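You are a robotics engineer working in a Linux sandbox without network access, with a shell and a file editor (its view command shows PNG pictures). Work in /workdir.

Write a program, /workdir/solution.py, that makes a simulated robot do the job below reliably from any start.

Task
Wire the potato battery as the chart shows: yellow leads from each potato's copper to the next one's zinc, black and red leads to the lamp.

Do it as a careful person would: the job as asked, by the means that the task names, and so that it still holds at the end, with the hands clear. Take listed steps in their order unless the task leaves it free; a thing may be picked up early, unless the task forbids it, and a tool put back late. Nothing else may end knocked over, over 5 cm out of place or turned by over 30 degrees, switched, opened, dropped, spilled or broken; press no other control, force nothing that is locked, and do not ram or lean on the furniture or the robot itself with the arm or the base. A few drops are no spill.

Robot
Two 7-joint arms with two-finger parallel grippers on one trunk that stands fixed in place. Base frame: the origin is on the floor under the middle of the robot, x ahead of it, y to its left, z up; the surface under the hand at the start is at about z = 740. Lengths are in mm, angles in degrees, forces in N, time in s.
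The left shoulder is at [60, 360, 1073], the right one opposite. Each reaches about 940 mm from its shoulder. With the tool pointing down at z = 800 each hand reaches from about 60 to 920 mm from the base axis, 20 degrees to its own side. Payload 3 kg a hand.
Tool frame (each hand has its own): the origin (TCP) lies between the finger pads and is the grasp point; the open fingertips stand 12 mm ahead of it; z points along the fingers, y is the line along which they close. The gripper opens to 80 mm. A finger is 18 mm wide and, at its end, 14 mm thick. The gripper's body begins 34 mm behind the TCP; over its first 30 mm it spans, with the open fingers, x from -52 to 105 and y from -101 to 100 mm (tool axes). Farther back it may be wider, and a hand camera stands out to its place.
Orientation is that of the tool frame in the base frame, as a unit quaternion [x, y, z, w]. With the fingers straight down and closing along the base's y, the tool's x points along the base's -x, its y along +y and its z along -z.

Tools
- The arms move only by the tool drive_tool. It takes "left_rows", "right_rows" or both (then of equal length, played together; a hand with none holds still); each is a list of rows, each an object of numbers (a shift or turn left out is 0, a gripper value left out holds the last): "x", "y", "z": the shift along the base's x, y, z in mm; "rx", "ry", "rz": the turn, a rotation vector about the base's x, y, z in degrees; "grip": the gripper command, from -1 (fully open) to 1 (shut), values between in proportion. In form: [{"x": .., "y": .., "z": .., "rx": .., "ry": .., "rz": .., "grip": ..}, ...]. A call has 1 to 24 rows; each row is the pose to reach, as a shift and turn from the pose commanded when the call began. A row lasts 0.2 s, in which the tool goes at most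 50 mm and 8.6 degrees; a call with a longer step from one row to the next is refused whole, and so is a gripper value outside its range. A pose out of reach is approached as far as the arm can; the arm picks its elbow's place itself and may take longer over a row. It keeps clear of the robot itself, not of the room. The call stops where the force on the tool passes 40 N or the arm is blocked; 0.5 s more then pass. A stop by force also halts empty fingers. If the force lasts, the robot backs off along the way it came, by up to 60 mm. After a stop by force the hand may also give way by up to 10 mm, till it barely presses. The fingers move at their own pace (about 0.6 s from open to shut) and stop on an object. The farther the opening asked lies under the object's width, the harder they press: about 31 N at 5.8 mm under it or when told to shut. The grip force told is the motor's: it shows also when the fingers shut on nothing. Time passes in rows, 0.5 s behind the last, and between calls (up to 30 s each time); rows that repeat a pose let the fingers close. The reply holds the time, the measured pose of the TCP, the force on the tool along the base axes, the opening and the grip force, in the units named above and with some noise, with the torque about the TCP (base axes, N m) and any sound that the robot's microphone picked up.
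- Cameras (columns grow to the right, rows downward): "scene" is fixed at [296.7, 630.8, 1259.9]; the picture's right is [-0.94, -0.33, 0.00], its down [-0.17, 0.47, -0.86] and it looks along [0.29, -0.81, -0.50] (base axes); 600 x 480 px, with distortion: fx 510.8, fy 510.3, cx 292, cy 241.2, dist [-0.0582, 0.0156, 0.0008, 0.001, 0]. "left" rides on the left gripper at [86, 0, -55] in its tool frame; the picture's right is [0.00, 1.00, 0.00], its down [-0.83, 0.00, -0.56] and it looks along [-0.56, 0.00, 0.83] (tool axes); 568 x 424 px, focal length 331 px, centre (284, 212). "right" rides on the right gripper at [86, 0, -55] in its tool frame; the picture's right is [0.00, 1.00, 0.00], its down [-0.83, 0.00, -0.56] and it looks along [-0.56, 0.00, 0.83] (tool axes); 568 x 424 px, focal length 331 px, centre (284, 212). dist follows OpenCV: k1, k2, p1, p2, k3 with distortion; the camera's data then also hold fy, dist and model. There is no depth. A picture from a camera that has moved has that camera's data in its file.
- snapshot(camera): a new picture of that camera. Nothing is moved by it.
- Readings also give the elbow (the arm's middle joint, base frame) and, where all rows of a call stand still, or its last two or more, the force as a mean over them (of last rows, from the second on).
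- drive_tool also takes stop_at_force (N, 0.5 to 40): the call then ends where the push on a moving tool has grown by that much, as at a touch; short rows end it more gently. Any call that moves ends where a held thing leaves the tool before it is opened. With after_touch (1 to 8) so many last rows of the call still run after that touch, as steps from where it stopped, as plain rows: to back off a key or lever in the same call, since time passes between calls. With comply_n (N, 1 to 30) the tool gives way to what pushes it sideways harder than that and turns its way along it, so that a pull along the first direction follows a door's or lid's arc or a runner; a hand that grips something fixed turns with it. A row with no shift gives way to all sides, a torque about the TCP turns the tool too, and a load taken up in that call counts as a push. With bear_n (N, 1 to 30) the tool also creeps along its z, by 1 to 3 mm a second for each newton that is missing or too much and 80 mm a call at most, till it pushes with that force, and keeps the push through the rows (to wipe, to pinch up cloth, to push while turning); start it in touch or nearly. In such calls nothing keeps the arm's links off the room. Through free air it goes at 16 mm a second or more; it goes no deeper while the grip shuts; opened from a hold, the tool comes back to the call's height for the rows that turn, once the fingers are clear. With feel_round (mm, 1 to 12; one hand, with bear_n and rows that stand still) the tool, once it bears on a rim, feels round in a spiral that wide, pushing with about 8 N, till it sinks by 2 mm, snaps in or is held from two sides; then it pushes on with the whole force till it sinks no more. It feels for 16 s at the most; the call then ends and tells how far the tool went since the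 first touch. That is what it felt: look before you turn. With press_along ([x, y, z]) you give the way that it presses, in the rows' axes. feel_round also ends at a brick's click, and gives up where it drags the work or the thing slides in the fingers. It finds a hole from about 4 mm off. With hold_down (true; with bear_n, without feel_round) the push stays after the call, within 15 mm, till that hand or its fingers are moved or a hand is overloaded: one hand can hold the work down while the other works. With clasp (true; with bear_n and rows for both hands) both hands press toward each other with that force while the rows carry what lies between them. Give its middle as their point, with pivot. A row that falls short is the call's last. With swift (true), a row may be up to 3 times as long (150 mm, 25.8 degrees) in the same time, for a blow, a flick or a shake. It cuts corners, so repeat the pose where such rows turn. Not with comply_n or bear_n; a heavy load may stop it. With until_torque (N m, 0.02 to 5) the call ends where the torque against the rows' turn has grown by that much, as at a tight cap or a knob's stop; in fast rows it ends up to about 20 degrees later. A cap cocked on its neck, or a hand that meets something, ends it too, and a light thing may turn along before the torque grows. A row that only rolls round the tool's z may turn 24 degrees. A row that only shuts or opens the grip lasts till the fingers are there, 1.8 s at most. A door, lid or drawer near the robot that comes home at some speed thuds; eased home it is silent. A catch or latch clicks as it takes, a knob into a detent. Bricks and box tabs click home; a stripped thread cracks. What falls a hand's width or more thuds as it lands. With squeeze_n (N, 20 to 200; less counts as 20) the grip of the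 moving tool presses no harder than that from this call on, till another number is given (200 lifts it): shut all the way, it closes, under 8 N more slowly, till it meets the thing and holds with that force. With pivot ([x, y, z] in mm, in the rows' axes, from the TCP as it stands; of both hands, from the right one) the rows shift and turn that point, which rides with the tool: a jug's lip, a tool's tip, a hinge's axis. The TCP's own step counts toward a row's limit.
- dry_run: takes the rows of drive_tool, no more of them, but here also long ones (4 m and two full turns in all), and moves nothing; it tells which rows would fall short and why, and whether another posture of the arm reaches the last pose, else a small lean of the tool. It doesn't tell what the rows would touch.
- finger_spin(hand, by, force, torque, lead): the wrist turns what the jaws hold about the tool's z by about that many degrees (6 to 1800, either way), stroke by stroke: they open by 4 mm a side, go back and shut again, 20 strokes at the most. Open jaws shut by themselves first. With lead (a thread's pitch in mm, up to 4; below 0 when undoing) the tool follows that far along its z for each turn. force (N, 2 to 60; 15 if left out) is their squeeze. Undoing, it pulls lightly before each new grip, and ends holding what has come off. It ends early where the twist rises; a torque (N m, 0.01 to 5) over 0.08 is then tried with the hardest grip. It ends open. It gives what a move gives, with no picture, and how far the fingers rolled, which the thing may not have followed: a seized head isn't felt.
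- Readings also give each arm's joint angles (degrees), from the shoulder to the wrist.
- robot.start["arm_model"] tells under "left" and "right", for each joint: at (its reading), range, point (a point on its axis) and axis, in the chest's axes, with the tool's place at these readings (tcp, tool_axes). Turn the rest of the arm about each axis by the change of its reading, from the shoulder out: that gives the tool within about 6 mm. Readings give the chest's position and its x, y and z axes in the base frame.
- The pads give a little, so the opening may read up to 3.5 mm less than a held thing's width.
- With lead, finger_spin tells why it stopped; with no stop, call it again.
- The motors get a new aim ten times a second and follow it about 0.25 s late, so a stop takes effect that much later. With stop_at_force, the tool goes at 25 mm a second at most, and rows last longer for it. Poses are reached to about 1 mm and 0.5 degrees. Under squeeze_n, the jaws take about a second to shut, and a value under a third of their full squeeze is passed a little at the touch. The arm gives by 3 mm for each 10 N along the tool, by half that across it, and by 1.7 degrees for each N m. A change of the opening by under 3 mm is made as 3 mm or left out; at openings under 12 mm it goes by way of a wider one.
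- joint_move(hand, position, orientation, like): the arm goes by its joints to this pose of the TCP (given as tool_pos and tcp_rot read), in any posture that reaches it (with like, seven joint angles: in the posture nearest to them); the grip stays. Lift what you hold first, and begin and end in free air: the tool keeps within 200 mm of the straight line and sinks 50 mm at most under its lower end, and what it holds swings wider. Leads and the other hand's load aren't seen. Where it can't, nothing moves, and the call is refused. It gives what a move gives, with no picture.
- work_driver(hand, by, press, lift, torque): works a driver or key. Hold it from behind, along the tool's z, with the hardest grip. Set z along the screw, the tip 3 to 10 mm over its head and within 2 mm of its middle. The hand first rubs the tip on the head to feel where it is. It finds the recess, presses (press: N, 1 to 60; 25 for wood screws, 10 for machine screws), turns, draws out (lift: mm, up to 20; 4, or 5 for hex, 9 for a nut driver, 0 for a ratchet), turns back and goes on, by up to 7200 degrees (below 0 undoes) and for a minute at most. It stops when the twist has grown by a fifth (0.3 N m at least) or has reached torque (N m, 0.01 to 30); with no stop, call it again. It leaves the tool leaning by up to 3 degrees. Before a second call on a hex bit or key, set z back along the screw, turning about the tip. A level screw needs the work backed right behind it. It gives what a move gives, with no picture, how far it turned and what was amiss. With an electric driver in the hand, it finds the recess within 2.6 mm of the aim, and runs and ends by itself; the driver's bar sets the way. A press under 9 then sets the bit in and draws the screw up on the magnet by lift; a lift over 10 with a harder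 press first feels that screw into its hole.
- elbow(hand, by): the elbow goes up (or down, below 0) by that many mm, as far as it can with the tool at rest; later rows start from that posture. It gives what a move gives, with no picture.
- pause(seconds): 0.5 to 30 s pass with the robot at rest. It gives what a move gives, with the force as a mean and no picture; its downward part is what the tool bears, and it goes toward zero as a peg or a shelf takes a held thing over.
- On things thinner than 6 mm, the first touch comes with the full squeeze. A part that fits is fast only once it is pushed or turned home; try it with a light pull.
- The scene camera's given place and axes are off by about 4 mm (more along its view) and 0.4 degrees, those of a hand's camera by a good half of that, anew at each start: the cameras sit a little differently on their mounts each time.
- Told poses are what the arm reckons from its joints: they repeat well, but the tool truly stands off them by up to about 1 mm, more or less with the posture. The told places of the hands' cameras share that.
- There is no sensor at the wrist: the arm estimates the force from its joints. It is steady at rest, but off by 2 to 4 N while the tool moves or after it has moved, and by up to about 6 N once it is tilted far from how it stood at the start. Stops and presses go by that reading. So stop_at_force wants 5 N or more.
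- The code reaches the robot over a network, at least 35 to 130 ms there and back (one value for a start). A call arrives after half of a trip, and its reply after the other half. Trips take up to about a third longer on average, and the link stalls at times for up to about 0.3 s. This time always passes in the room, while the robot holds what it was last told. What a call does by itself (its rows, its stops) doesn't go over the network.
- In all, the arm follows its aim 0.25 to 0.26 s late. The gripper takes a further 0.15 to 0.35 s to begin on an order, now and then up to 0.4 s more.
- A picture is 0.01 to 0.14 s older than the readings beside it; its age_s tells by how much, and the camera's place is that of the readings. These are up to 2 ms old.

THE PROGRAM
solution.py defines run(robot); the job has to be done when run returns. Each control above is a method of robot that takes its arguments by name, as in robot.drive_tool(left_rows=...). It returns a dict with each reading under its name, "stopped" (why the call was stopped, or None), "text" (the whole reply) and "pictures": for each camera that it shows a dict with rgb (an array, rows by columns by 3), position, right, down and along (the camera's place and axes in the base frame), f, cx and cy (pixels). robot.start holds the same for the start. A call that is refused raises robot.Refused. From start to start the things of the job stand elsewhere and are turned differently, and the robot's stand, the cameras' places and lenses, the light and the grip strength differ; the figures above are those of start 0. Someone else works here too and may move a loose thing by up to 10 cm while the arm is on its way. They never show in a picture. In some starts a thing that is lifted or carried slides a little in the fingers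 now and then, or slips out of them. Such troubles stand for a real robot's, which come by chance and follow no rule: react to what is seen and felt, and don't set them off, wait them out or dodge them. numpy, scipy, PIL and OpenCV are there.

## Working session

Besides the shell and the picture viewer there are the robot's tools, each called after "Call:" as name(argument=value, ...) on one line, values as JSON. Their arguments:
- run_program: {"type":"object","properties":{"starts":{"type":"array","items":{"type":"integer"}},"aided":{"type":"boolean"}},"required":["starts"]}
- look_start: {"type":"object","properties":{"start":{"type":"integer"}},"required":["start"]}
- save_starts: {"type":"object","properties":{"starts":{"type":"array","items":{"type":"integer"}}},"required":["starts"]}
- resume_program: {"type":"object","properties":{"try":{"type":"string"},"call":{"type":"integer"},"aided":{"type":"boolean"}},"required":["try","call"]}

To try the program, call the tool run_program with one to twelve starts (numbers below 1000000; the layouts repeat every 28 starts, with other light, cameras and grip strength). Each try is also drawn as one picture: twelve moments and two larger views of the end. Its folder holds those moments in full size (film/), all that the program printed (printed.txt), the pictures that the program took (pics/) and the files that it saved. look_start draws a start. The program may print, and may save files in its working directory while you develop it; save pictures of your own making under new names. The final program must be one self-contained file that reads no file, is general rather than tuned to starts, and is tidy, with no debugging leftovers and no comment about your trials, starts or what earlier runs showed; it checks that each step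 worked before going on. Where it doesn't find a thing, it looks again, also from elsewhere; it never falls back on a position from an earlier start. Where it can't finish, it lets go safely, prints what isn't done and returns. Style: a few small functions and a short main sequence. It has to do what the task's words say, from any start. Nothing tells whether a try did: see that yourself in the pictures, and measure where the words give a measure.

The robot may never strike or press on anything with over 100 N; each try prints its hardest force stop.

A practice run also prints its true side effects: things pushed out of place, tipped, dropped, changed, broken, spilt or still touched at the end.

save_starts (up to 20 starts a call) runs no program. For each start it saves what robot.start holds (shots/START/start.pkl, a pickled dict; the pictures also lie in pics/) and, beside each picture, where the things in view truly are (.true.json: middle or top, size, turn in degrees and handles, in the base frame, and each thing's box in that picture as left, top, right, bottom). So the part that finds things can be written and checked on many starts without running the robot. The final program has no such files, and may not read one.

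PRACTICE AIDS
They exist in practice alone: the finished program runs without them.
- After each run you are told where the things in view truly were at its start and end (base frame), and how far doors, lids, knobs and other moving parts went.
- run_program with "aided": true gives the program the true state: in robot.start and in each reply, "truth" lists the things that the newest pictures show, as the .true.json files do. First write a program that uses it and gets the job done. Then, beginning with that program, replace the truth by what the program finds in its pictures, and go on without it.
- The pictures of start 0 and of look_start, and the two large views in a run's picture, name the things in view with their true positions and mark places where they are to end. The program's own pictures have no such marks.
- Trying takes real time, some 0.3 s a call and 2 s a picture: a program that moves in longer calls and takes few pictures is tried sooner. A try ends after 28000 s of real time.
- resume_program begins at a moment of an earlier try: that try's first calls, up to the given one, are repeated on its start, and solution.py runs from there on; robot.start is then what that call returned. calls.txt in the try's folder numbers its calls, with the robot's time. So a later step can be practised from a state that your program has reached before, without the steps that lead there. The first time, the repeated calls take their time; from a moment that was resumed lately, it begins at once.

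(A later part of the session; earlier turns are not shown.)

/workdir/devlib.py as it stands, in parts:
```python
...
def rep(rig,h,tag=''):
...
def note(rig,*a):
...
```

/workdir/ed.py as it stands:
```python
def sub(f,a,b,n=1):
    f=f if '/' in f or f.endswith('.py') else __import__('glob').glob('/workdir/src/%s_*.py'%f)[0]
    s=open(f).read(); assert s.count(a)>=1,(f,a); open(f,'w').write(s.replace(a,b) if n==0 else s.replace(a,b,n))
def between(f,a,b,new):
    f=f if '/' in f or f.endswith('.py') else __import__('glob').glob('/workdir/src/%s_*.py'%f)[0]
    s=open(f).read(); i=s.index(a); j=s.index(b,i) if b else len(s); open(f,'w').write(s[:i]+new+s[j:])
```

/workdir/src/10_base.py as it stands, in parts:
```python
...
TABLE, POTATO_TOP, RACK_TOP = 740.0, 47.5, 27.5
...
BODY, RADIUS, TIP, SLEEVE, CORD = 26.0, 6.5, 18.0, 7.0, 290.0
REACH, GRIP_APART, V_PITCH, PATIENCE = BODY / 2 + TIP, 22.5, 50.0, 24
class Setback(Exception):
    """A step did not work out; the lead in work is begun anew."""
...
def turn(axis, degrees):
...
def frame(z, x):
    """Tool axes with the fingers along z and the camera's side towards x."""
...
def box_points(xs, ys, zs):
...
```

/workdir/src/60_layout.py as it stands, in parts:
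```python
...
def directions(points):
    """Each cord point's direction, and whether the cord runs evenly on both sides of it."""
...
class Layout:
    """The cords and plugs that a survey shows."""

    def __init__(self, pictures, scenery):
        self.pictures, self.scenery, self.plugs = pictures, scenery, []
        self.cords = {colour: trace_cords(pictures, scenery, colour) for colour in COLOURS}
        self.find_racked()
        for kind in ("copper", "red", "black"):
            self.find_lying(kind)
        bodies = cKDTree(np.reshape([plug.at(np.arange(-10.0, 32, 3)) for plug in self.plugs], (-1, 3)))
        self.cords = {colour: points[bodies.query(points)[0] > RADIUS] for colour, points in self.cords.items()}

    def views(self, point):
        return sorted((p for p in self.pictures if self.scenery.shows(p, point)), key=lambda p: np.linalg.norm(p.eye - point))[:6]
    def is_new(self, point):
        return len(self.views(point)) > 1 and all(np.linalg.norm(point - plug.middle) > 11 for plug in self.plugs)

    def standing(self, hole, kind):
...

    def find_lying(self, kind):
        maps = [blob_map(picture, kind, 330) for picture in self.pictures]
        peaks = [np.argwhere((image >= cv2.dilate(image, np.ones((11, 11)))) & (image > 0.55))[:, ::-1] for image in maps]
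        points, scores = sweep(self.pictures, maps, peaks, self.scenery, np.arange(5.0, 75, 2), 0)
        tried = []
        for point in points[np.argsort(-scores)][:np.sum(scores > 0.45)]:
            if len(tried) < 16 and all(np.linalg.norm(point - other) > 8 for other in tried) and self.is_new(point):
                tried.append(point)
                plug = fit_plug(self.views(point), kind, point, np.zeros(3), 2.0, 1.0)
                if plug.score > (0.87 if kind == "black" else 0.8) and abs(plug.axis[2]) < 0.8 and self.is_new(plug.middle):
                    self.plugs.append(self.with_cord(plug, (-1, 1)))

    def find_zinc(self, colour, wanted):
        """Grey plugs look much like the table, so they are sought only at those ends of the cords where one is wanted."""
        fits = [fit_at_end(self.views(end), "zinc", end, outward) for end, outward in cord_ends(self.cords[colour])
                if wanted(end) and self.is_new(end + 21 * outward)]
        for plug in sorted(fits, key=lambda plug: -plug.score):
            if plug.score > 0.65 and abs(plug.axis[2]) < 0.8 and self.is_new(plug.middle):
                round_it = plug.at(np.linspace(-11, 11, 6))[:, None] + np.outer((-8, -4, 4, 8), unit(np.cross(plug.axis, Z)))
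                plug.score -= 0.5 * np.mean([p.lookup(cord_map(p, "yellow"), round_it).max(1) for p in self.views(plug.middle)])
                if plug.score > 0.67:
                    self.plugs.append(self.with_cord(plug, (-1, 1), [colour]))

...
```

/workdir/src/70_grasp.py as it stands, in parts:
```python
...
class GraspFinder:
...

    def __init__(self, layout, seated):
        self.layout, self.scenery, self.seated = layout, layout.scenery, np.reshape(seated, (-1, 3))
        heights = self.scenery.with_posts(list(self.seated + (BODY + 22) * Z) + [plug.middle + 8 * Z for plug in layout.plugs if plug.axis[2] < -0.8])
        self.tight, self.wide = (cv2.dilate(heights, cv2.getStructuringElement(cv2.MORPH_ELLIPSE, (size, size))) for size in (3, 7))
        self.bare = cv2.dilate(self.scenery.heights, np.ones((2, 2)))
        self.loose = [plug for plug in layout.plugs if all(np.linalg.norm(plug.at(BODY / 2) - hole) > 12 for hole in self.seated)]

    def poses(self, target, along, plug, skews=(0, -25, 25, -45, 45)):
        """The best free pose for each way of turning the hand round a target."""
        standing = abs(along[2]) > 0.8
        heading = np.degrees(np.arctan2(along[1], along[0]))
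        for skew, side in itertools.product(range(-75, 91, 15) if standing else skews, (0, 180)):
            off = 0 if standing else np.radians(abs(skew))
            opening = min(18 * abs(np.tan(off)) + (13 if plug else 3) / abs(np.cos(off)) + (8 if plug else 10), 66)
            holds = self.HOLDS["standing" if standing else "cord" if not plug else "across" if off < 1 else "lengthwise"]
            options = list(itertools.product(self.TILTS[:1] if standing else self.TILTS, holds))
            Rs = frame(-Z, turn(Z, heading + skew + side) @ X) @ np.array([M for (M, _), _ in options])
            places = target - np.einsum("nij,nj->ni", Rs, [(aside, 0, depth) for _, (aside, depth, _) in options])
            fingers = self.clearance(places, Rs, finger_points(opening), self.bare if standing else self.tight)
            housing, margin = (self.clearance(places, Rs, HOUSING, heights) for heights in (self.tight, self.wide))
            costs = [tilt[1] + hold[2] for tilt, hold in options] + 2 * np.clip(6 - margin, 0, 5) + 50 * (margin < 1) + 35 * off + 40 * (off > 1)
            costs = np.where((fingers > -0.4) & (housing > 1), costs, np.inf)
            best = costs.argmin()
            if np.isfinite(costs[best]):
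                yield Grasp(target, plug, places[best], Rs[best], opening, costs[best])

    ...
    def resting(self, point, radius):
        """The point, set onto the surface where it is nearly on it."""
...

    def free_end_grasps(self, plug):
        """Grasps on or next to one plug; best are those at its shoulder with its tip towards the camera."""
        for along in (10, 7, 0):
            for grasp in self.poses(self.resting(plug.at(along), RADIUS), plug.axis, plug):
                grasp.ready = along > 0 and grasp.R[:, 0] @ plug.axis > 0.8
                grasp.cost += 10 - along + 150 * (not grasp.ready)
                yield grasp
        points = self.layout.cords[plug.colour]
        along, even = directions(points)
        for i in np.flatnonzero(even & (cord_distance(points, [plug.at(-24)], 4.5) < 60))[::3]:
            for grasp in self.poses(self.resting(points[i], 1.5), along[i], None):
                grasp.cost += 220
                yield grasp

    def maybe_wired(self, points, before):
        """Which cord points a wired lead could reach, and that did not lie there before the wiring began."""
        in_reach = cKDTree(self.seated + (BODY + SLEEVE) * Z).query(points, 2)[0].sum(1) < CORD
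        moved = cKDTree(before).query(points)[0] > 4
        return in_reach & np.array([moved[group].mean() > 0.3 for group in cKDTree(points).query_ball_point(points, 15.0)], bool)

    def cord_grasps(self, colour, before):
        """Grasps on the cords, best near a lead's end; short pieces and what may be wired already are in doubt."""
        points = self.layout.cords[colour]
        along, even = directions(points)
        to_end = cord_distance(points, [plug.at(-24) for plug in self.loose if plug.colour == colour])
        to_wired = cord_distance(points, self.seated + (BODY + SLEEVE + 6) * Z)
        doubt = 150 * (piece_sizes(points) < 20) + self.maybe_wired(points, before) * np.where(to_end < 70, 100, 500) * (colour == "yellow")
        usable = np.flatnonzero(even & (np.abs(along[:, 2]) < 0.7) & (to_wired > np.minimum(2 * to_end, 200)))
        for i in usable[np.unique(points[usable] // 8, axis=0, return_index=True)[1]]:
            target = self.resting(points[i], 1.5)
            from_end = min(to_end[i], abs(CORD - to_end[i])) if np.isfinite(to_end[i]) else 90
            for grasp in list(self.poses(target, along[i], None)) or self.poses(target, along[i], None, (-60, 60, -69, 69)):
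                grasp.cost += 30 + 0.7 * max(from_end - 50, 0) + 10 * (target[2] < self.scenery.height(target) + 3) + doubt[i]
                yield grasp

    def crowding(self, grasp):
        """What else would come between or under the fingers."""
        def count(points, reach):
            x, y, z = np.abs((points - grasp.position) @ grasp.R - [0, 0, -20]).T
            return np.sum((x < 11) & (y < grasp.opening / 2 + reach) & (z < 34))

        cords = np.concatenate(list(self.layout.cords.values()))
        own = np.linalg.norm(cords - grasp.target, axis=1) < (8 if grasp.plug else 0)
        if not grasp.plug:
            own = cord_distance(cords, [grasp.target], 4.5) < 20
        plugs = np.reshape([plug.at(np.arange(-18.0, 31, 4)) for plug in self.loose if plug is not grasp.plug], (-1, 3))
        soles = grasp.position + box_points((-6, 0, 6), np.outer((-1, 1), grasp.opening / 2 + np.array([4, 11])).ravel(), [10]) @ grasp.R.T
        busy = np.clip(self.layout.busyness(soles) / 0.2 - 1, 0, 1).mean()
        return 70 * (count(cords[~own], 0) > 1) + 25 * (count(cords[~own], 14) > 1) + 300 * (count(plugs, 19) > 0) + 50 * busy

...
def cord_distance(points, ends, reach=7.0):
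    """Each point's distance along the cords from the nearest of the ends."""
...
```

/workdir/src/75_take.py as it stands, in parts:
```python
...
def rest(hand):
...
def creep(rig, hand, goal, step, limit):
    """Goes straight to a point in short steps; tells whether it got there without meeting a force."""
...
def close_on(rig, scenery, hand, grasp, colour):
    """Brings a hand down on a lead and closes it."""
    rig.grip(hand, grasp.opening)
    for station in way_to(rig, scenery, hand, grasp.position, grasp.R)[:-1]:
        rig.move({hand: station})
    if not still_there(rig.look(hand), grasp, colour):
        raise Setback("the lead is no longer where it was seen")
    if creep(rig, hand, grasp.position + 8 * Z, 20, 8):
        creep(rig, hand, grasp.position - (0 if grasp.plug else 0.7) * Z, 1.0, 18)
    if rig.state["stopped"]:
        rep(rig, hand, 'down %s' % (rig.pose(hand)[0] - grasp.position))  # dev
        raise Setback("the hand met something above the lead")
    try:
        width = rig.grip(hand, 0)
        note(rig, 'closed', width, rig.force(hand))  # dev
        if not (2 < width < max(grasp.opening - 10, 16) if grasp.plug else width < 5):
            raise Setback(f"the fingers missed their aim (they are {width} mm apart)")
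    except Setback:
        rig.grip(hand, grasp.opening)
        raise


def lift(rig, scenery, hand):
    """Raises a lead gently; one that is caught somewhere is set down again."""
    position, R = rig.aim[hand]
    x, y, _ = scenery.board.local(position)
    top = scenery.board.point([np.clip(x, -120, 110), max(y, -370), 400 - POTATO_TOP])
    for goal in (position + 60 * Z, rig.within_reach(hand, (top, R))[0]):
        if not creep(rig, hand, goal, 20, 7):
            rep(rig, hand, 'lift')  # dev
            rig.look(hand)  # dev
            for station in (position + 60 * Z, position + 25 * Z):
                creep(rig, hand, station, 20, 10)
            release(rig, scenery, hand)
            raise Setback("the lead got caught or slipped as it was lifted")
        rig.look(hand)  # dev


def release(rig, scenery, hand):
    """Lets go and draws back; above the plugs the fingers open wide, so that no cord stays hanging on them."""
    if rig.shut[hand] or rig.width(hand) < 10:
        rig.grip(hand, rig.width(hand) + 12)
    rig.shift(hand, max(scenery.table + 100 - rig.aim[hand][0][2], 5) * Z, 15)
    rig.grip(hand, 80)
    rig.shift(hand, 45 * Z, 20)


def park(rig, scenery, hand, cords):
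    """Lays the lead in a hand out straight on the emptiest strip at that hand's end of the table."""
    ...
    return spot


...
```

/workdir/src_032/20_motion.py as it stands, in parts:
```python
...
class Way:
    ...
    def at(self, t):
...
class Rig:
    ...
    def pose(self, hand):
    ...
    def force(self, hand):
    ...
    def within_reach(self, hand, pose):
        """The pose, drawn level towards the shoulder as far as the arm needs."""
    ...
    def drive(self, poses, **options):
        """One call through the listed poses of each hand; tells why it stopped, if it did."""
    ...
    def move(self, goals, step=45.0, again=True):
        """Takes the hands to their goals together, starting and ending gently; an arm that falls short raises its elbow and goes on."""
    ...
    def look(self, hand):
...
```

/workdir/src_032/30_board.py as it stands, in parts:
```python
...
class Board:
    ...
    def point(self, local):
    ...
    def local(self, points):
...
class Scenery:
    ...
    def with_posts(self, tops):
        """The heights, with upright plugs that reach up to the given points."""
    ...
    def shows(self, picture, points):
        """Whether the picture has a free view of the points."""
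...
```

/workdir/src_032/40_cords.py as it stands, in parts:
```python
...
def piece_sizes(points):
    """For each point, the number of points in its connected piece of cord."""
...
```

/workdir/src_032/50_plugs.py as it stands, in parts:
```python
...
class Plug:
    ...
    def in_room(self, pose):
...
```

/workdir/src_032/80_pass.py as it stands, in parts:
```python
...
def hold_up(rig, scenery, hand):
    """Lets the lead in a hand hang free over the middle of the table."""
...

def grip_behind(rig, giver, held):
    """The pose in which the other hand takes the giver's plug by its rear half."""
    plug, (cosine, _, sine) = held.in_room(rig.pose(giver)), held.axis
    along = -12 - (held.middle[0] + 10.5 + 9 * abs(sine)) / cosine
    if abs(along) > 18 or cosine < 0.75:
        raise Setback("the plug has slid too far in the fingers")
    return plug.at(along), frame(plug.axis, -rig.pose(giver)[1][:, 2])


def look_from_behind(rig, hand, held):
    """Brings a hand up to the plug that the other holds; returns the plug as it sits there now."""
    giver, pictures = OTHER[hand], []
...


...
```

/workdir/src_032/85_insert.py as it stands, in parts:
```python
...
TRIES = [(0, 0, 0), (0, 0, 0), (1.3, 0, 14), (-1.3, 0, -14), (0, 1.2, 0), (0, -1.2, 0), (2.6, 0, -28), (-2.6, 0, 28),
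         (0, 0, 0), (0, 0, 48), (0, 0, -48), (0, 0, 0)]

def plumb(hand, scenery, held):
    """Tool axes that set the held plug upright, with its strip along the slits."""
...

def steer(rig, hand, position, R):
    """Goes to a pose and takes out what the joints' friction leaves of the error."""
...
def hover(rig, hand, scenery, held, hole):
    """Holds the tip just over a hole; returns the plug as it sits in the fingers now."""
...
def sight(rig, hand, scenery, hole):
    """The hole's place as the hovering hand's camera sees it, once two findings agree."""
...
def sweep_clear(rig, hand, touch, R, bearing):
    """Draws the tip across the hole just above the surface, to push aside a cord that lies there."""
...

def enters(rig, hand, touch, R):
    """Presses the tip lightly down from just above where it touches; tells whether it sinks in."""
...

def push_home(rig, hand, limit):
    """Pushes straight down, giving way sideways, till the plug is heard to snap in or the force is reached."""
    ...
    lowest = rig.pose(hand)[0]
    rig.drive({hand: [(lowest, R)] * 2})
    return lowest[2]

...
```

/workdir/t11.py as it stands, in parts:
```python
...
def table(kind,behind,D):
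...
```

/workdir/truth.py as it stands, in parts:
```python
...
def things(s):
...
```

View /workdir/view/a.png

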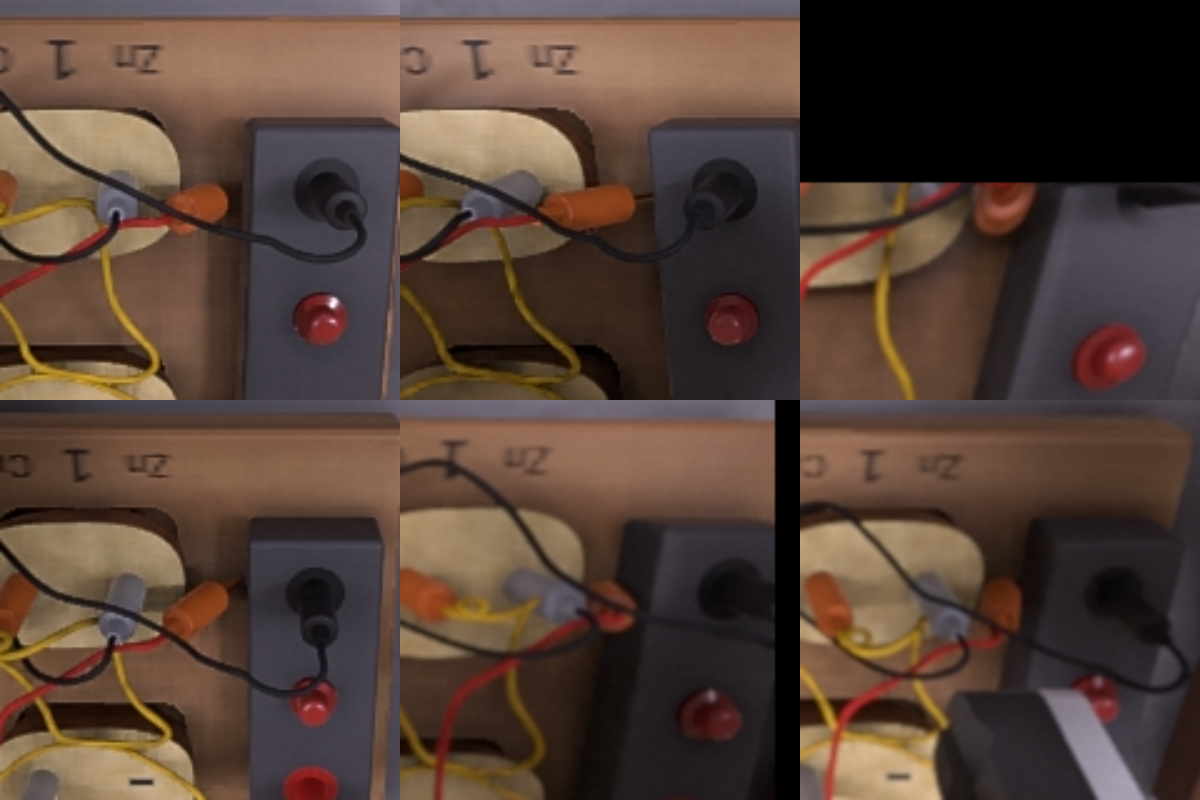

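```bash
cd /workdir && grep -c "slipped from\|slipped in\|no longer where" runs/026*/notes.txt | tr '\n' ' ' | sed 's/runs.026_start//g; s/.notes.txt//g'; python - <<'E'
from ed import *
# layout
sub('60','''    """The cords and plugs that a survey shows."""

    def __init__(self, pictures, scenery):
        self.pictures, self.scenery, self.plugs = pictures, scenery, []
''','''    """The cords and loose plugs that a survey shows; seated are the holes that have a plug in them."""

    def __init__(self, pictures, scenery, seated):
        self.pictures, self.scenery, self.seated, self.plugs = pictures, scenery, np.reshape(seated, (-1, 3)), []
''')
sub('60','''        return len(self.views(point)) > 1 and all(np.linalg.norm(point - plug.middle) > 11 for plug in self.plugs)
''','''        known = [plug.middle for plug in self.plugs] + [*(self.seated + 8 * Z), *(self.seated + 20 * Z)]
        return all(np.linalg.norm(point - other) > 11 for other in known) and len(self.views(point)) > 1
''')
sub('60','def find_lying(self, kind):','def find_lying(self, kind, steepest=0.8):')
sub('60','and abs(plug.axis[2]) < 0.8 and self.is_new(plug.middle):','and abs(plug.axis[2]) < steepest and self.is_new(plug.middle):',0)
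sub('60','def find_zinc(self, colour, wanted):','def find_zinc(self, colour, wanted, steepest=0.8):')
# grasp finder
between('70','    def __init__(self, layout, seated):','    def poses(','''    def __init__(self, layout):
        self.layout, self.scenery, self.seated, self.loose = layout, layout.scenery, layout.seated, layout.plugs
        wired = list(self.seated + (BODY + 22) * Z)
        heights = self.scenery.with_posts(wired + [plug.middle + 8 * Z for plug in self.loose if plug.axis[2] < -0.8])
        self.tight, self.wide = (cv2.dilate(heights, cv2.getStructuringElement(cv2.MORPH_ELLIPSE, (size, size))) for size in (3, 7))
        self.bare = cv2.dilate(self.scenery.with_posts(wired), np.ones((2, 2)))

''')
between('70','    def free_end_grasps(','    def maybe_wired(','''    def free_end_grasps(self, plug):
        """Grasps on or next to one plug; best are those at its shoulder with its tip towards the camera."""
        for along in (10, 7, 0):
            for grasp in self.poses(self.resting(plug.at(along), RADIUS), plug.axis, plug):
                grasp.ready = along > 0 and grasp.R[:, 0] @ plug.axis > 0.8
                grasp.cost += 10 - along + 150 * (not grasp.ready) + 100 * (grasp.R[:, 0] @ plug.axis < -0.5)
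                yield grasp
        points = self.layout.cords[plug.colour]
        to_end = cord_distance(points, [plug.at(-24)], 4.5)
        for i, grasp in self.pinches(points, to_end < 110):
            grasp.cost += 200 + 2 * max(to_end[i] - 45, 0) + 60 * (grasp.R[:, 0] @ (plug.at(-20) - grasp.target) < 0)
            yield grasp

    def tether_grasps(self, colour, anchor, before):
        """Grasps on the cord that leaves the anchor, as far out as it can be followed; what lay there before is not part of it."""
        points = self.layout.cords[colour]
        points = points[cKDTree(before).query(points)[0] > 2.5] if colour == "yellow" else points
        to_anchor = cord_distance(points, [anchor + (BODY + SLEEVE + 6) * Z], 9.0)
        for i, grasp in self.pinches(points, np.isfinite(to_anchor) & (to_anchor > 60)):
            grasp.cost += abs(CORD - 50 - to_anchor[i])
            yield grasp

    def pinches(self, points, allowed):
        """Grasps at even stretches of the allowed cord points, each with its point's number."""
        along, even = directions(points)
        usable = np.flatnonzero(even & (np.abs(along[:, 2]) < 0.7) & allowed)
        for i in usable[np.unique(points[usable] // 8, axis=0, return_index=True)[1]]:
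            target = self.resting(points[i], 1.5)
            for grasp in list(self.poses(target, along[i], None)) or self.poses(target, along[i], None, (-60, 60, -69, 69)):
                grasp.cost += 10 * (target[2] < self.scenery.height(target) + 3)
                yield i, grasp

''')
between('70','    def cord_grasps(','    def crowding(','''    def cord_grasps(self, colour, before):
        """Grasps on the cords, best near a lead's end; short pieces and what may be wired already are in doubt."""
        points = self.layout.cords[colour]
        to_end = cord_distance(points, [plug.at(-24) for plug in self.loose if plug.colour == colour])
        to_wired = cord_distance(points, self.seated + (BODY + SLEEVE + 6) * Z)
        doubt = 150 * (piece_sizes(points) < 20) + self.maybe_wired(points, before) * np.where(to_end < 70, 100, 500) * (colour == "yellow")
        for i, grasp in self.pinches(points, to_wired > np.minimum(2 * to_end, 200)):
            from_end = min(to_end[i], abs(CORD - to_end[i])) if np.isfinite(to_end[i]) else 90
            grasp.cost += 30 + 0.7 * max(from_end - 50, 0) + doubt[i]
            yield grasp

''')
# taking
between('75','    if creep(rig, hand, grasp.position + 8 * Z, 20, 8):','    try:\n        width','''    reached = creep(rig, hand, grasp.position + 8 * Z, 20, 8)
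    if not (reached and any(creep(rig, hand, grasp.position + rise * Z, 1.0, 18) for rise in (0 if grasp.plug else -0.7, 2.5))):
        rep(rig, hand, 'down %s' % (rig.pose(hand)[0] - grasp.position))  # dev
        raise Setback("the hand met something above the lead")
''')
between('75','def lift(','def release(','''def lift(rig, scenery, hand):
    """Raises a lead gently, away from the table's edges; one that is caught somewhere is set down again."""
    position, R = rig.aim[hand]
    x, y, _ = scenery.board.local(position)
    inward = scenery.board.point([(max(x, -75), y, 150 - POTATO_TOP), (np.clip(x, -60, 110), max(y, -370), 400 - POTATO_TOP)])
    stations = [position + 60 * Z, *(rig.within_reach(hand, (point, R))[0] for point in inward[int(x > -75):])]
    for count, goal in enumerate(stations):
        if not creep(rig, hand, goal, 20, 7):
            rep(rig, hand, 'lift')  # dev
            rig.look(hand)  # dev
            for station in [*stations[:count][::-1], position + 25 * Z]:
                creep(rig, hand, station, 20, 10)
            release(rig, scenery, hand)
            raise Setback("the lead got caught or slipped as it was lifted")
        rig.look(hand)  # dev


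''')
between('75','def park(',None,'''def emptiest(scenery, things, strips):
    """Of some strips across the table, the one with the fewest things in it."""
    y = scenery.board.local(things)[:, 1]
    return min(strips, key=lambda strip: np.exp(-((y - strip) / 35) ** 2).sum())


def park(rig, scenery, hand, things):
    """Lays the lead in a hand out straight at that hand's end of the table."""
    y, R = emptiest(scenery, things, np.arange(380, 441, 10) if hand == "left" else np.arange(-325, -386, -10)), rest(hand)[1]
    hold_up(rig, scenery, hand)
    for x, height in ((-100, 480), (-100, 310), (10, 150)):
        rig.move({hand: (scenery.board.point([x, y, height - POTATO_TOP]), R)}, 25)
    spot = rig.within_reach(hand, (scenery.board.point([130, y, 48 - POTATO_TOP]), R))[0]
    creep(rig, hand, spot, 20, 8)
    release(rig, scenery, hand)
    return spot


def lay_in_front(rig, scenery, hand, anchor, things):
    """Sets down the free end of a lead that is plugged in at the anchor in front of the board, as far as the cord lets it."""
    near = np.clip(scenery.board.local(anchor)[1], -100, 130)
    y = emptiest(scenery, things[scenery.board.local(things)[:, 0] < -100], near + np.array([0, -25, 25, -50, 50]))
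    position, R = rig.aim[hand]
    height = np.clip(position[2], scenery.table + 150, scenery.table + 190)
    rig.move({hand: (np.r_[position[:2], max(position[2], height)], R)}, 25)
    rig.move({hand: (np.r_[(position[:2] + anchor[:2]) / 2, height], rest(hand)[1])}, 25)
    for station in scenery.board.point([(-135, y, 140 - POTATO_TOP), (-145, y, 90 - POTATO_TOP), (-135, y, 22 - POTATO_TOP)]):
        if not creep(rig, hand, station, 20, 7):
            break
    spot = rig.aim[hand][0]
    release(rig, scenery, hand)
    return spot
''')
# hand-over
between('80','def grip_behind(','def look_from_behind(','''def grip_behind(rig, giver, held):
    """The pose in which the other hand takes the giver's plug by its rear half, just clear of the giver's fingers."""
    edge = np.r_[box_points([-9], [0], np.arange(-27, 13)), box_points(np.arange(-9, 10), [0], [12])] - held.middle * [1, 0, 1]
    along = min(edge[np.abs(edge @ np.cross(held.axis, Y)) < 9.5] @ held.axis, default=np.inf) - 13.5
    if abs(along) > 18 or held.axis[0] < 0.6:
        raise Setback("the plug has slid too far in the fingers")
    plug = held.in_room(rig.pose(giver))
    return plug.at(along), frame(plug.axis, -rig.pose(giver)[1][:, 2])


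''')
# insertion
between('85','TRIES = ','def plumb(','''TRIES = [(0, 0, 0), (0, 0, 0), (1.3, 0, 20), (-1.3, 0, -20), (0, 1.2, 0), (0, -1.2, 0), (2.6, 0, -40), (-2.6, 0, 40),
         (0, 0, 0), (0, 0, 65), (0, 0, -65), (0, 0, 0)]
ROLLS = (5, -5, 10, -10, 15, -15)


''')
between('85','def enters(','def push_home(','''def enters(rig, hand, held, touch, R):
    """Presses the tip lightly down from just above where it touches; tells whether it sinks in.

    A strip that sticks in the slit's mouth is rolled to and fro till it is in line.
    """
    steer(rig, hand, touch + 1.8 * Z, R)
    tip, free, roll = rig.aim[hand][0] - 1.8 * Z + R @ held.at(REACH), rig.force(hand), 0

    def press(steps):
        rig.drive({hand: [(tip - depth * Z - turn(Z, by) @ R @ held.at(REACH), turn(Z, by) @ R) for depth, by in steps + steps[-1:]]})
        note(rig, 'probe', steps[-1][0], touch[2] - rig.pose(hand)[0][2], steps[-1][1], rig.force(hand) - free)  # dev
        return touch[2] - rig.pose(hand)[0][2], (rig.force(hand) - free)[2]

    sunk, push = press([(2, 0), (4, 0), (6, 0)])
    rolls = list(ROLLS) if held.kind == "copper" and sunk > -0.6 else []
    for depth in (8, 10, 12, 14, 16):
        while rolls and push > 7.5 and sunk < 5.2:
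            sunk, push = press([(depth - 2, by) for by in np.linspace(roll, rolls[0], 5)[1:]])
            roll = rolls.pop(0)
        if sunk >= 7 or push > (17 if sunk > 2.5 else 7.5):
            break
        sunk, push = press([(depth, roll)])
    return sunk >= 7


def find_way_in(rig, hand, scenery, held, hole):
    """Gets the tip into the hole, with small changes of place and roll from one try to the next."""
    for count, (ahead, aside, spin) in enumerate(TRIES):
        held = hover(rig, hand, scenery, held, hole)
        seen = sight(rig, hand, scenery, hole)
        R = turn(Z, spin * (held.kind == "copper")) @ plumb(hand, scenery, held)
        touch = seen + R @ ([ahead, aside, 0] - held.at(REACH))
        if count:
            sweep_clear(rig, hand, touch, R, 150 * (count - 1))
        if enters(rig, hand, held, touch, R):
            return seen
        note(rig, 'miss')  # dev
        rig.look(hand)  # dev
        rig.move({hand: (touch + 8 * Z, rig.aim[hand][1])}, 8)
    raise Setback("the plug did not enter its hole")


''')
sub('85','''    rig.drive({hand: [(lowest, R)] * 2})
''','''    rig.drive({hand: [(lowest - 1.5 * Z, R)] * 2})
    note(rig, 'eased', rig.pose(hand)[0][2] - lowest[2], rig.force(hand))  # dev
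''')
E
sed -n '/^def enters/,/^def find_way_in/p' src/85_insert.py | head -3
```

```text
100:1 101:0 102:1 103:0 104:3 105:0 106:0 107:0 108:0 109:0 110:1 def enters(rig, hand, held, touch, R):
    """Presses the tip lightly down from just above where it touches; tells whether it sinks in.
```

```bash
cd /workdir && ls && wc -l src/*.py && cat src/95_main.py
```

```text
__pycache__
build.sh
d1.py
data.py
dev.py
devlib.py
ed.py
held.pkl
ho.py
io_.py
kin.py
lay.py
m1.py
mk.sh
mkheld.py
mon.sh
ortho.py
pics
recal.py
runs
shots
sm.py
sn1.py
solution.py
src
src_021
src_026
src_032
start0
strips.pkl
t1.py
t10.py
t11.py
t12.py
t13.py
t14.py
t15.py
t16.py
t17.py
t18.py
t19.py
t2.py
t20.py
t21.py
t22.py
t23.pkl
t23.py
t24.py
t25.py
t26.py
t27.py
t28.py
t29.py
t3.py
t30.py
t31.py
t4.py
t40.py
t41.py
t42.py
t5.py
t50.py
t51.py
t52.py
t6.py
t7.py
t8.py
t9.py
t_cal.py
t_cal2.py
tile.py
tl.py
truth.py
vi.py
view
vr.py
vw.py
  177 src/10_base.py
  180 src/20_motion.py
  188 src/30_board.py
   86 src/40_cords.py
  191 src/50_plugs.py
   44 src/55_hanging.py
  138 src/60_layout.py
  173 src/70_grasp.py
  157 src/75_take.py
  219 src/80_pass.py
  144 src/85_insert.py
  244 src/95_main.py
 1941 total


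# ---------------------------------------------------------------- the job

class Job:
    """The wiring, with what is known of its state: the holes that have a plug in them, and those where it is home."""

    def __init__(self, rig, scenery):
        self.rig, self.scenery = rig, scenery
        self.holes = {name: scenery.board.point(local) for name, local in HOLES.items()}
        self.filled, self.home, self.failures = set(), set(), []
        self.layout, self.unwired, self.anchor, self.free_end, self.spare_plugs = None, None, None, None, []

    def look_round(self, aside):
        """Surveys the table and checks that the plugs put in so far still stand in their holes."""
        rig, self.layout = self.rig, None
        rig.tag = 'survey'  # dev
        pictures = survey(rig, self.scenery.board.middle + aside * Y)
        rig.move({hand: rest(hand) for hand in HANDS})
        note(rig, 'drift', *[np.degrees(rig.joints(hand)).round() for hand in HANDS])  # dev
        for hand in HANDS:
            rig.unwind(hand, rest(hand))
        note(rig, 'plain', *[np.degrees(rig.joints(hand)).round() for hand in HANDS], *[rig.pose(hand)[0] - rest(hand)[0] for hand in HANDS])  # dev
        self.layout = Layout(pictures, self.scenery)
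        if not self.filled:
            self.unwired = self.layout.cords["yellow"]
        for kind, name in (end for _, ends in LEADS for end in ends.items() if end[1] in self.filled):
            plug = self.layout.standing(self.holes[name], kind)
            note(rig, 'stands', name, plug.score, plug.at(BODY / 2)[2] - self.holes[name][2])  # dev
            if self.layout.is_empty(self.holes[name], kind):
                note(rig, 'GONE', name)  # dev
                self.filled.discard(name)
                self.home.discard(name)
            elif plug.score > 0.6 and plug.at(BODY / 2)[2] > self.holes[name][2] + 3.5:
                note(rig, 'PROUD', name)  # dev
                self.home.discard(name)

    def open_leads(self):
        """The leads still to be done; those that are begun come first."""
        leads = [(colour, ends) for colour, ends in LEADS if not self.home.issuperset(ends.values())]
        return sorted(leads, key=lambda lead: self.filled.isdisjoint(lead[1].values()))

    def inserters(self, names):
        """The hands that reach these holes with ease, or else the one that reaches them best."""
        def stretch(hand):
            return max(self.rig.stretch(hand, (self.holes[name] + 40 * Z, upright(hand, self.scenery))) for name in names)

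        return [hand for hand in HANDS if stretch(hand) < EASY_REACH - 25] or [min(HANDS, key=stretch)]

    def take(self, finder, grasps, colour, preferred, preference):
        """Closes a hand on the best of the grasps; returns the grasp and the hand."""
        handicap = {hand: preference * (hand not in preferred) for hand in HANDS}
        grasp, hand = choose_grasp(self.rig, self.scenery, finder.ranked(grasps, colour, self.failures), handicap)
        note(self.rig, 'GRASP', colour, hand, preferred, grasp.plug and grasp.plug.kind, self.scenery.board.local(grasp.target).round(), grasp.cost, 'o%d' % grasp.opening)  # dev
        self.failures.append((grasp.target, 15, 90))
        close_on(self.rig, self.scenery, hand, grasp, colour)
        return grasp, hand

    def finder(self):
        return GraspFinder(self.layout, [self.holes[name] for name in self.filled])

    def fetch(self, colour, ends):
        """Takes a lead off the table; returns the hand that then has one of its plugs along its axis, and the plug."""
        rig, scenery, inserters = self.rig, self.scenery, self.inserters(ends.values())
        if "zinc" in ends:
            self.layout.find_zinc(colour, scenery.is_hemmed_in)
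        finder, self.spare_plugs = self.finder(), [plug.middle for plug in self.layout.plugs]
        _, holder = self.take(finder, [*finder.plug_grasps(colour), *finder.cord_grasps(colour, self.unwired)], colour, inserters, 20)
        lift(rig, scenery, holder)
        while True:
            hold_up(rig, scenery, holder)
            holder = OTHER[holder]
            held = catch(rig, holder, colour, list(ends))
            take_over(rig, scenery, holder)
            if OTHER[holder] in inserters:
                return OTHER[holder], hand_over(rig, OTHER[holder], held)

    def seat(self, hand, held, name, partner=None):
        """Pushes the plug that a hand holds into its hole and lets go."""
        rig, snaps = self.rig, self.rig.snaps
        carry_to(rig, self.scenery, hand, self.holes[name], partner)
        hole = find_way_in(rig, hand, self.scenery, held, self.holes[name])
        self.filled.add(name)
        self.anchor = hole
        if rig.snaps == snaps:
            push_home(rig, hand, 23)
        if rig.snaps > snaps or press_sleeve(rig, hand, hole):
            self.home.add(name)
        release(rig, self.scenery, hand)
        rig.look(hand)  # dev
        note(rig, 'SEATED' if name in self.home else 'UNSNAPPED', name)  # dev

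    def wire(self, colour, ends):
        """Wires a loose lead: one hand catches the second plug and keeps it ready while the first goes in."""
        rig, scenery = self.rig, self.scenery
        hand, first = self.fetch(colour, ends)
        helper = OTHER[hand]
        hold_up(rig, scenery, hand)
        second = catch(rig, helper, colour, [kind for kind in ends if kind != first.kind])
        swing_round(rig, scenery, helper, 380, 150 * SIDE[hand] * Y - 130 * Z)
        self.seat(hand, first, ends[first.kind], helper)
        self.free_end = rig.aim[helper][0] * [1, 1, 0] + self.anchor * Z
        rig.shift(hand, 130 * Z + 20 * SIDE[hand] * Y)
        self.seat(hand, hand_over(rig, hand, second), ends[second.kind])

    def find_free_plug(self, colour, kind):
        """The free plug of the lead that is plugged in at the anchor: near where it was last, and not one that lay there before."""
        near = self.anchor if self.free_end is None else self.free_end
        if kind == "zinc":
            self.layout.find_zinc(colour, lambda end: np.linalg.norm(end - near) < 200)

        def doubt(plug):
            spare = any(np.linalg.norm(plug.middle - middle) < 6 for middle in self.spare_plugs)
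            return np.linalg.norm(plug.middle - near) + 400 * spare + 60 * (plug.colour is None) - 300 * min(plug.score, 0.85)

        plugs = [plug for plug in self.finder().loose
                 if plug.kind == kind and plug.colour in (colour, None) and np.linalg.norm(plug.middle - self.anchor) < CORD + 30]
        note(self.rig, 'free', *[v for p in plugs for v in (self.scenery.board.local(p.middle).round(), p.score, p.colour, doubt(p))])  # dev
        if not plugs or min(map(doubt, plugs)) > 60:
            raise Setback("a lead's free plug was not seen")
        plug = min(plugs, key=doubt)
        plug.colour, self.free_end = colour, plug.middle
        return plug

    def finish(self, colour, kind, name):
        """Picks up the free plug of a lead that is plugged in at the anchor, and plugs it in."""
        rig, plug, finder = self.rig, self.find_free_plug(colour, kind), self.finder()
        helpers = [OTHER[hand] for hand in self.inserters([name])]
        grasp, helper = self.take(finder, list(finder.free_end_grasps(plug)), colour, helpers, 160)
        for station in (grasp.position + 50 * Z, (grasp.position + self.anchor) / 2 * [1, 1, 0] + (self.anchor + 150) * Z):
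            creep(rig, helper, station, 20, 7)
        if not (grasp.ready and helper in helpers):
            raise Setback("the free plug has to be laid down afresh")
        held = Plug(kind, plug.middle, plug.axis).in_tool((grasp.position, grasp.R)).clamped()
        rig.move({helper: beside(rig, helper, self.anchor + 50 * Z)}, 25)
        self.seat(OTHER[helper], hand_over(rig, OTHER[helper], held), name)

    def press_home(self, name):
        """Presses a plug home that stands proud in its hole."""
        rig, hand, hole = self.rig, self.inserters([name])[0], self.holes[name]
        rig.grip(hand, 22)
        for station in way_to(rig, self.scenery, hand, hole + (BODY + 26) * Z, upright(hand, self.scenery)):
            rig.move({hand: station})
        if press_sleeve(rig, hand, hole):
            self.home.add(name)
        release(rig, self.scenery, hand)
        if name not in self.home:
            raise Setback("a plug did not go home")

    def advance(self, colour, ends):
        """Does what is left to do on one lead."""
        self.rig.tag = 'lead'  # dev
        missing = [(kind, name) for kind, name in ends.items() if name not in self.filled]
        standing = [name for name in ends.values() if name in self.filled]
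        self.anchor = self.holes[standing[0]] if standing else None
        if not standing:
            self.wire(colour, ends)
        elif missing:
            self.finish(colour, *missing[0])
        else:
            self.press_home(next(name for name in standing if name not in self.home))
        self.free_end = None

    def let_go(self):
        """Sets down whatever the hands hold: in front of the board if it is plugged in, else at the table's end."""
        rig, scenery = self.rig, self.scenery
        other, keeper = sorted(HANDS, key=lambda hand: (rig.shut[hand], rig.has_plug(hand), rig.pose(hand)[0][2]))
        if not rig.shut[keeper]:
            return
        rise = scenery.table + 420 - rig.aim[other][0][2]
        if rig.shut[other] and self.anchor is None and rise > 0:
            rig.move({hand: (rig.aim[hand][0] + rise * Z, rig.aim[hand][1]) for hand in HANDS}, 25)
        self.clear_hand(other)
        if self.anchor is None:
            self.failures.append((park(rig, scenery, keeper, np.concatenate(list(self.layout.cords.values()))), 100, 60))
        elif rig.width(keeper) > 1:
            self.free_end = lay_in_front(rig, scenery, keeper, self.anchor)

    def clear_hand(self, hand):
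        """Opens a hand and takes it back from whatever it was at."""
        rig = self.rig
        position, R = rig.aim[hand]
        if position[2] < self.scenery.table + 130:
            release(rig, self.scenery, hand)
        elif position[2] > self.scenery.table + 180 and rig.missed(hand, rest(hand)):
            rig.grip(hand, max(rig.width(hand), 50))
            attempt(rig, rig.shift, hand, -60 * R[:, 2], 20)
        rig.grip(hand, 80)
        withdraw(rig, self.scenery, hand)

    def clear_hands(self):
        for hand in sorted(HANDS, key=lambda hand: -self.rig.pose(hand)[0][2]):
            attempt(self.rig, self.clear_hand, hand)


def withdraw(rig, scenery, hand):
    """Takes an empty hand up and out to its resting place."""
    position, R = rig.aim[hand]
    above = rig.within_reach(hand, (np.r_[position[:2], max(position[2], scenery.table + 300)], R))[0]
    for station in (position + min(above[2] - position[2], 70) * Z, above, np.r_[rest(hand)[0][:2], above[2]]):
        attempt(rig, rig.move, {hand: (station, R)})
    rig.unwind(hand, rest(hand))


def attempt(rig, step, *arguments):
    """Runs a step; returns its result (True if it has none), or None if it did not work."""
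    try:
        return step(*arguments) or True
    except (Setback, rig.robot.Refused) as trouble:
        print(f"{rig.state['t']:.0f} s: {trouble}")
        note(rig, 'SETBACK', trouble)  # dev
        return None


def work(job):
    """Wires lead after lead till a survey shows all plugs in their holes."""
    rig, setbacks = job.rig, 0
    while setbacks < PATIENCE:
        looked = attempt(rig, job.look_round, 35 * np.sin(2.4 * setbacks))
        if looked and not job.open_leads():
            return
        if not (looked and attempt(rig, job.advance, *job.open_leads()[0])):
            setbacks += 1
            rig.tag = 'undo'  # dev
            for hand in HANDS: rig.look(hand)  # dev
            attempt(rig, job.let_go)
        job.clear_hands()
        save_job(job)  # dev
        if os.path.exists('/workdir/STOP'): return  # dev


def run(robot):
    rig = Rig(robot)
    record(rig)  # dev
    scenery = attempt(rig, get_ready, rig, 0) or attempt(rig, get_ready, rig, 25) or attempt(rig, get_ready, rig, -25)
    if not scenery:
        print("Not done: the board was not found, so no lead was wired")
        return
    job = Job(rig, scenery)
    save_state(rig, job.scenery)  # dev
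    work(job)
    for colour, ends in job.open_leads():
        print(f"Not done: the {colour} lead between", " and ".join(ends.values()))
    note(rig, 'END', len(job.home))  # dev
```

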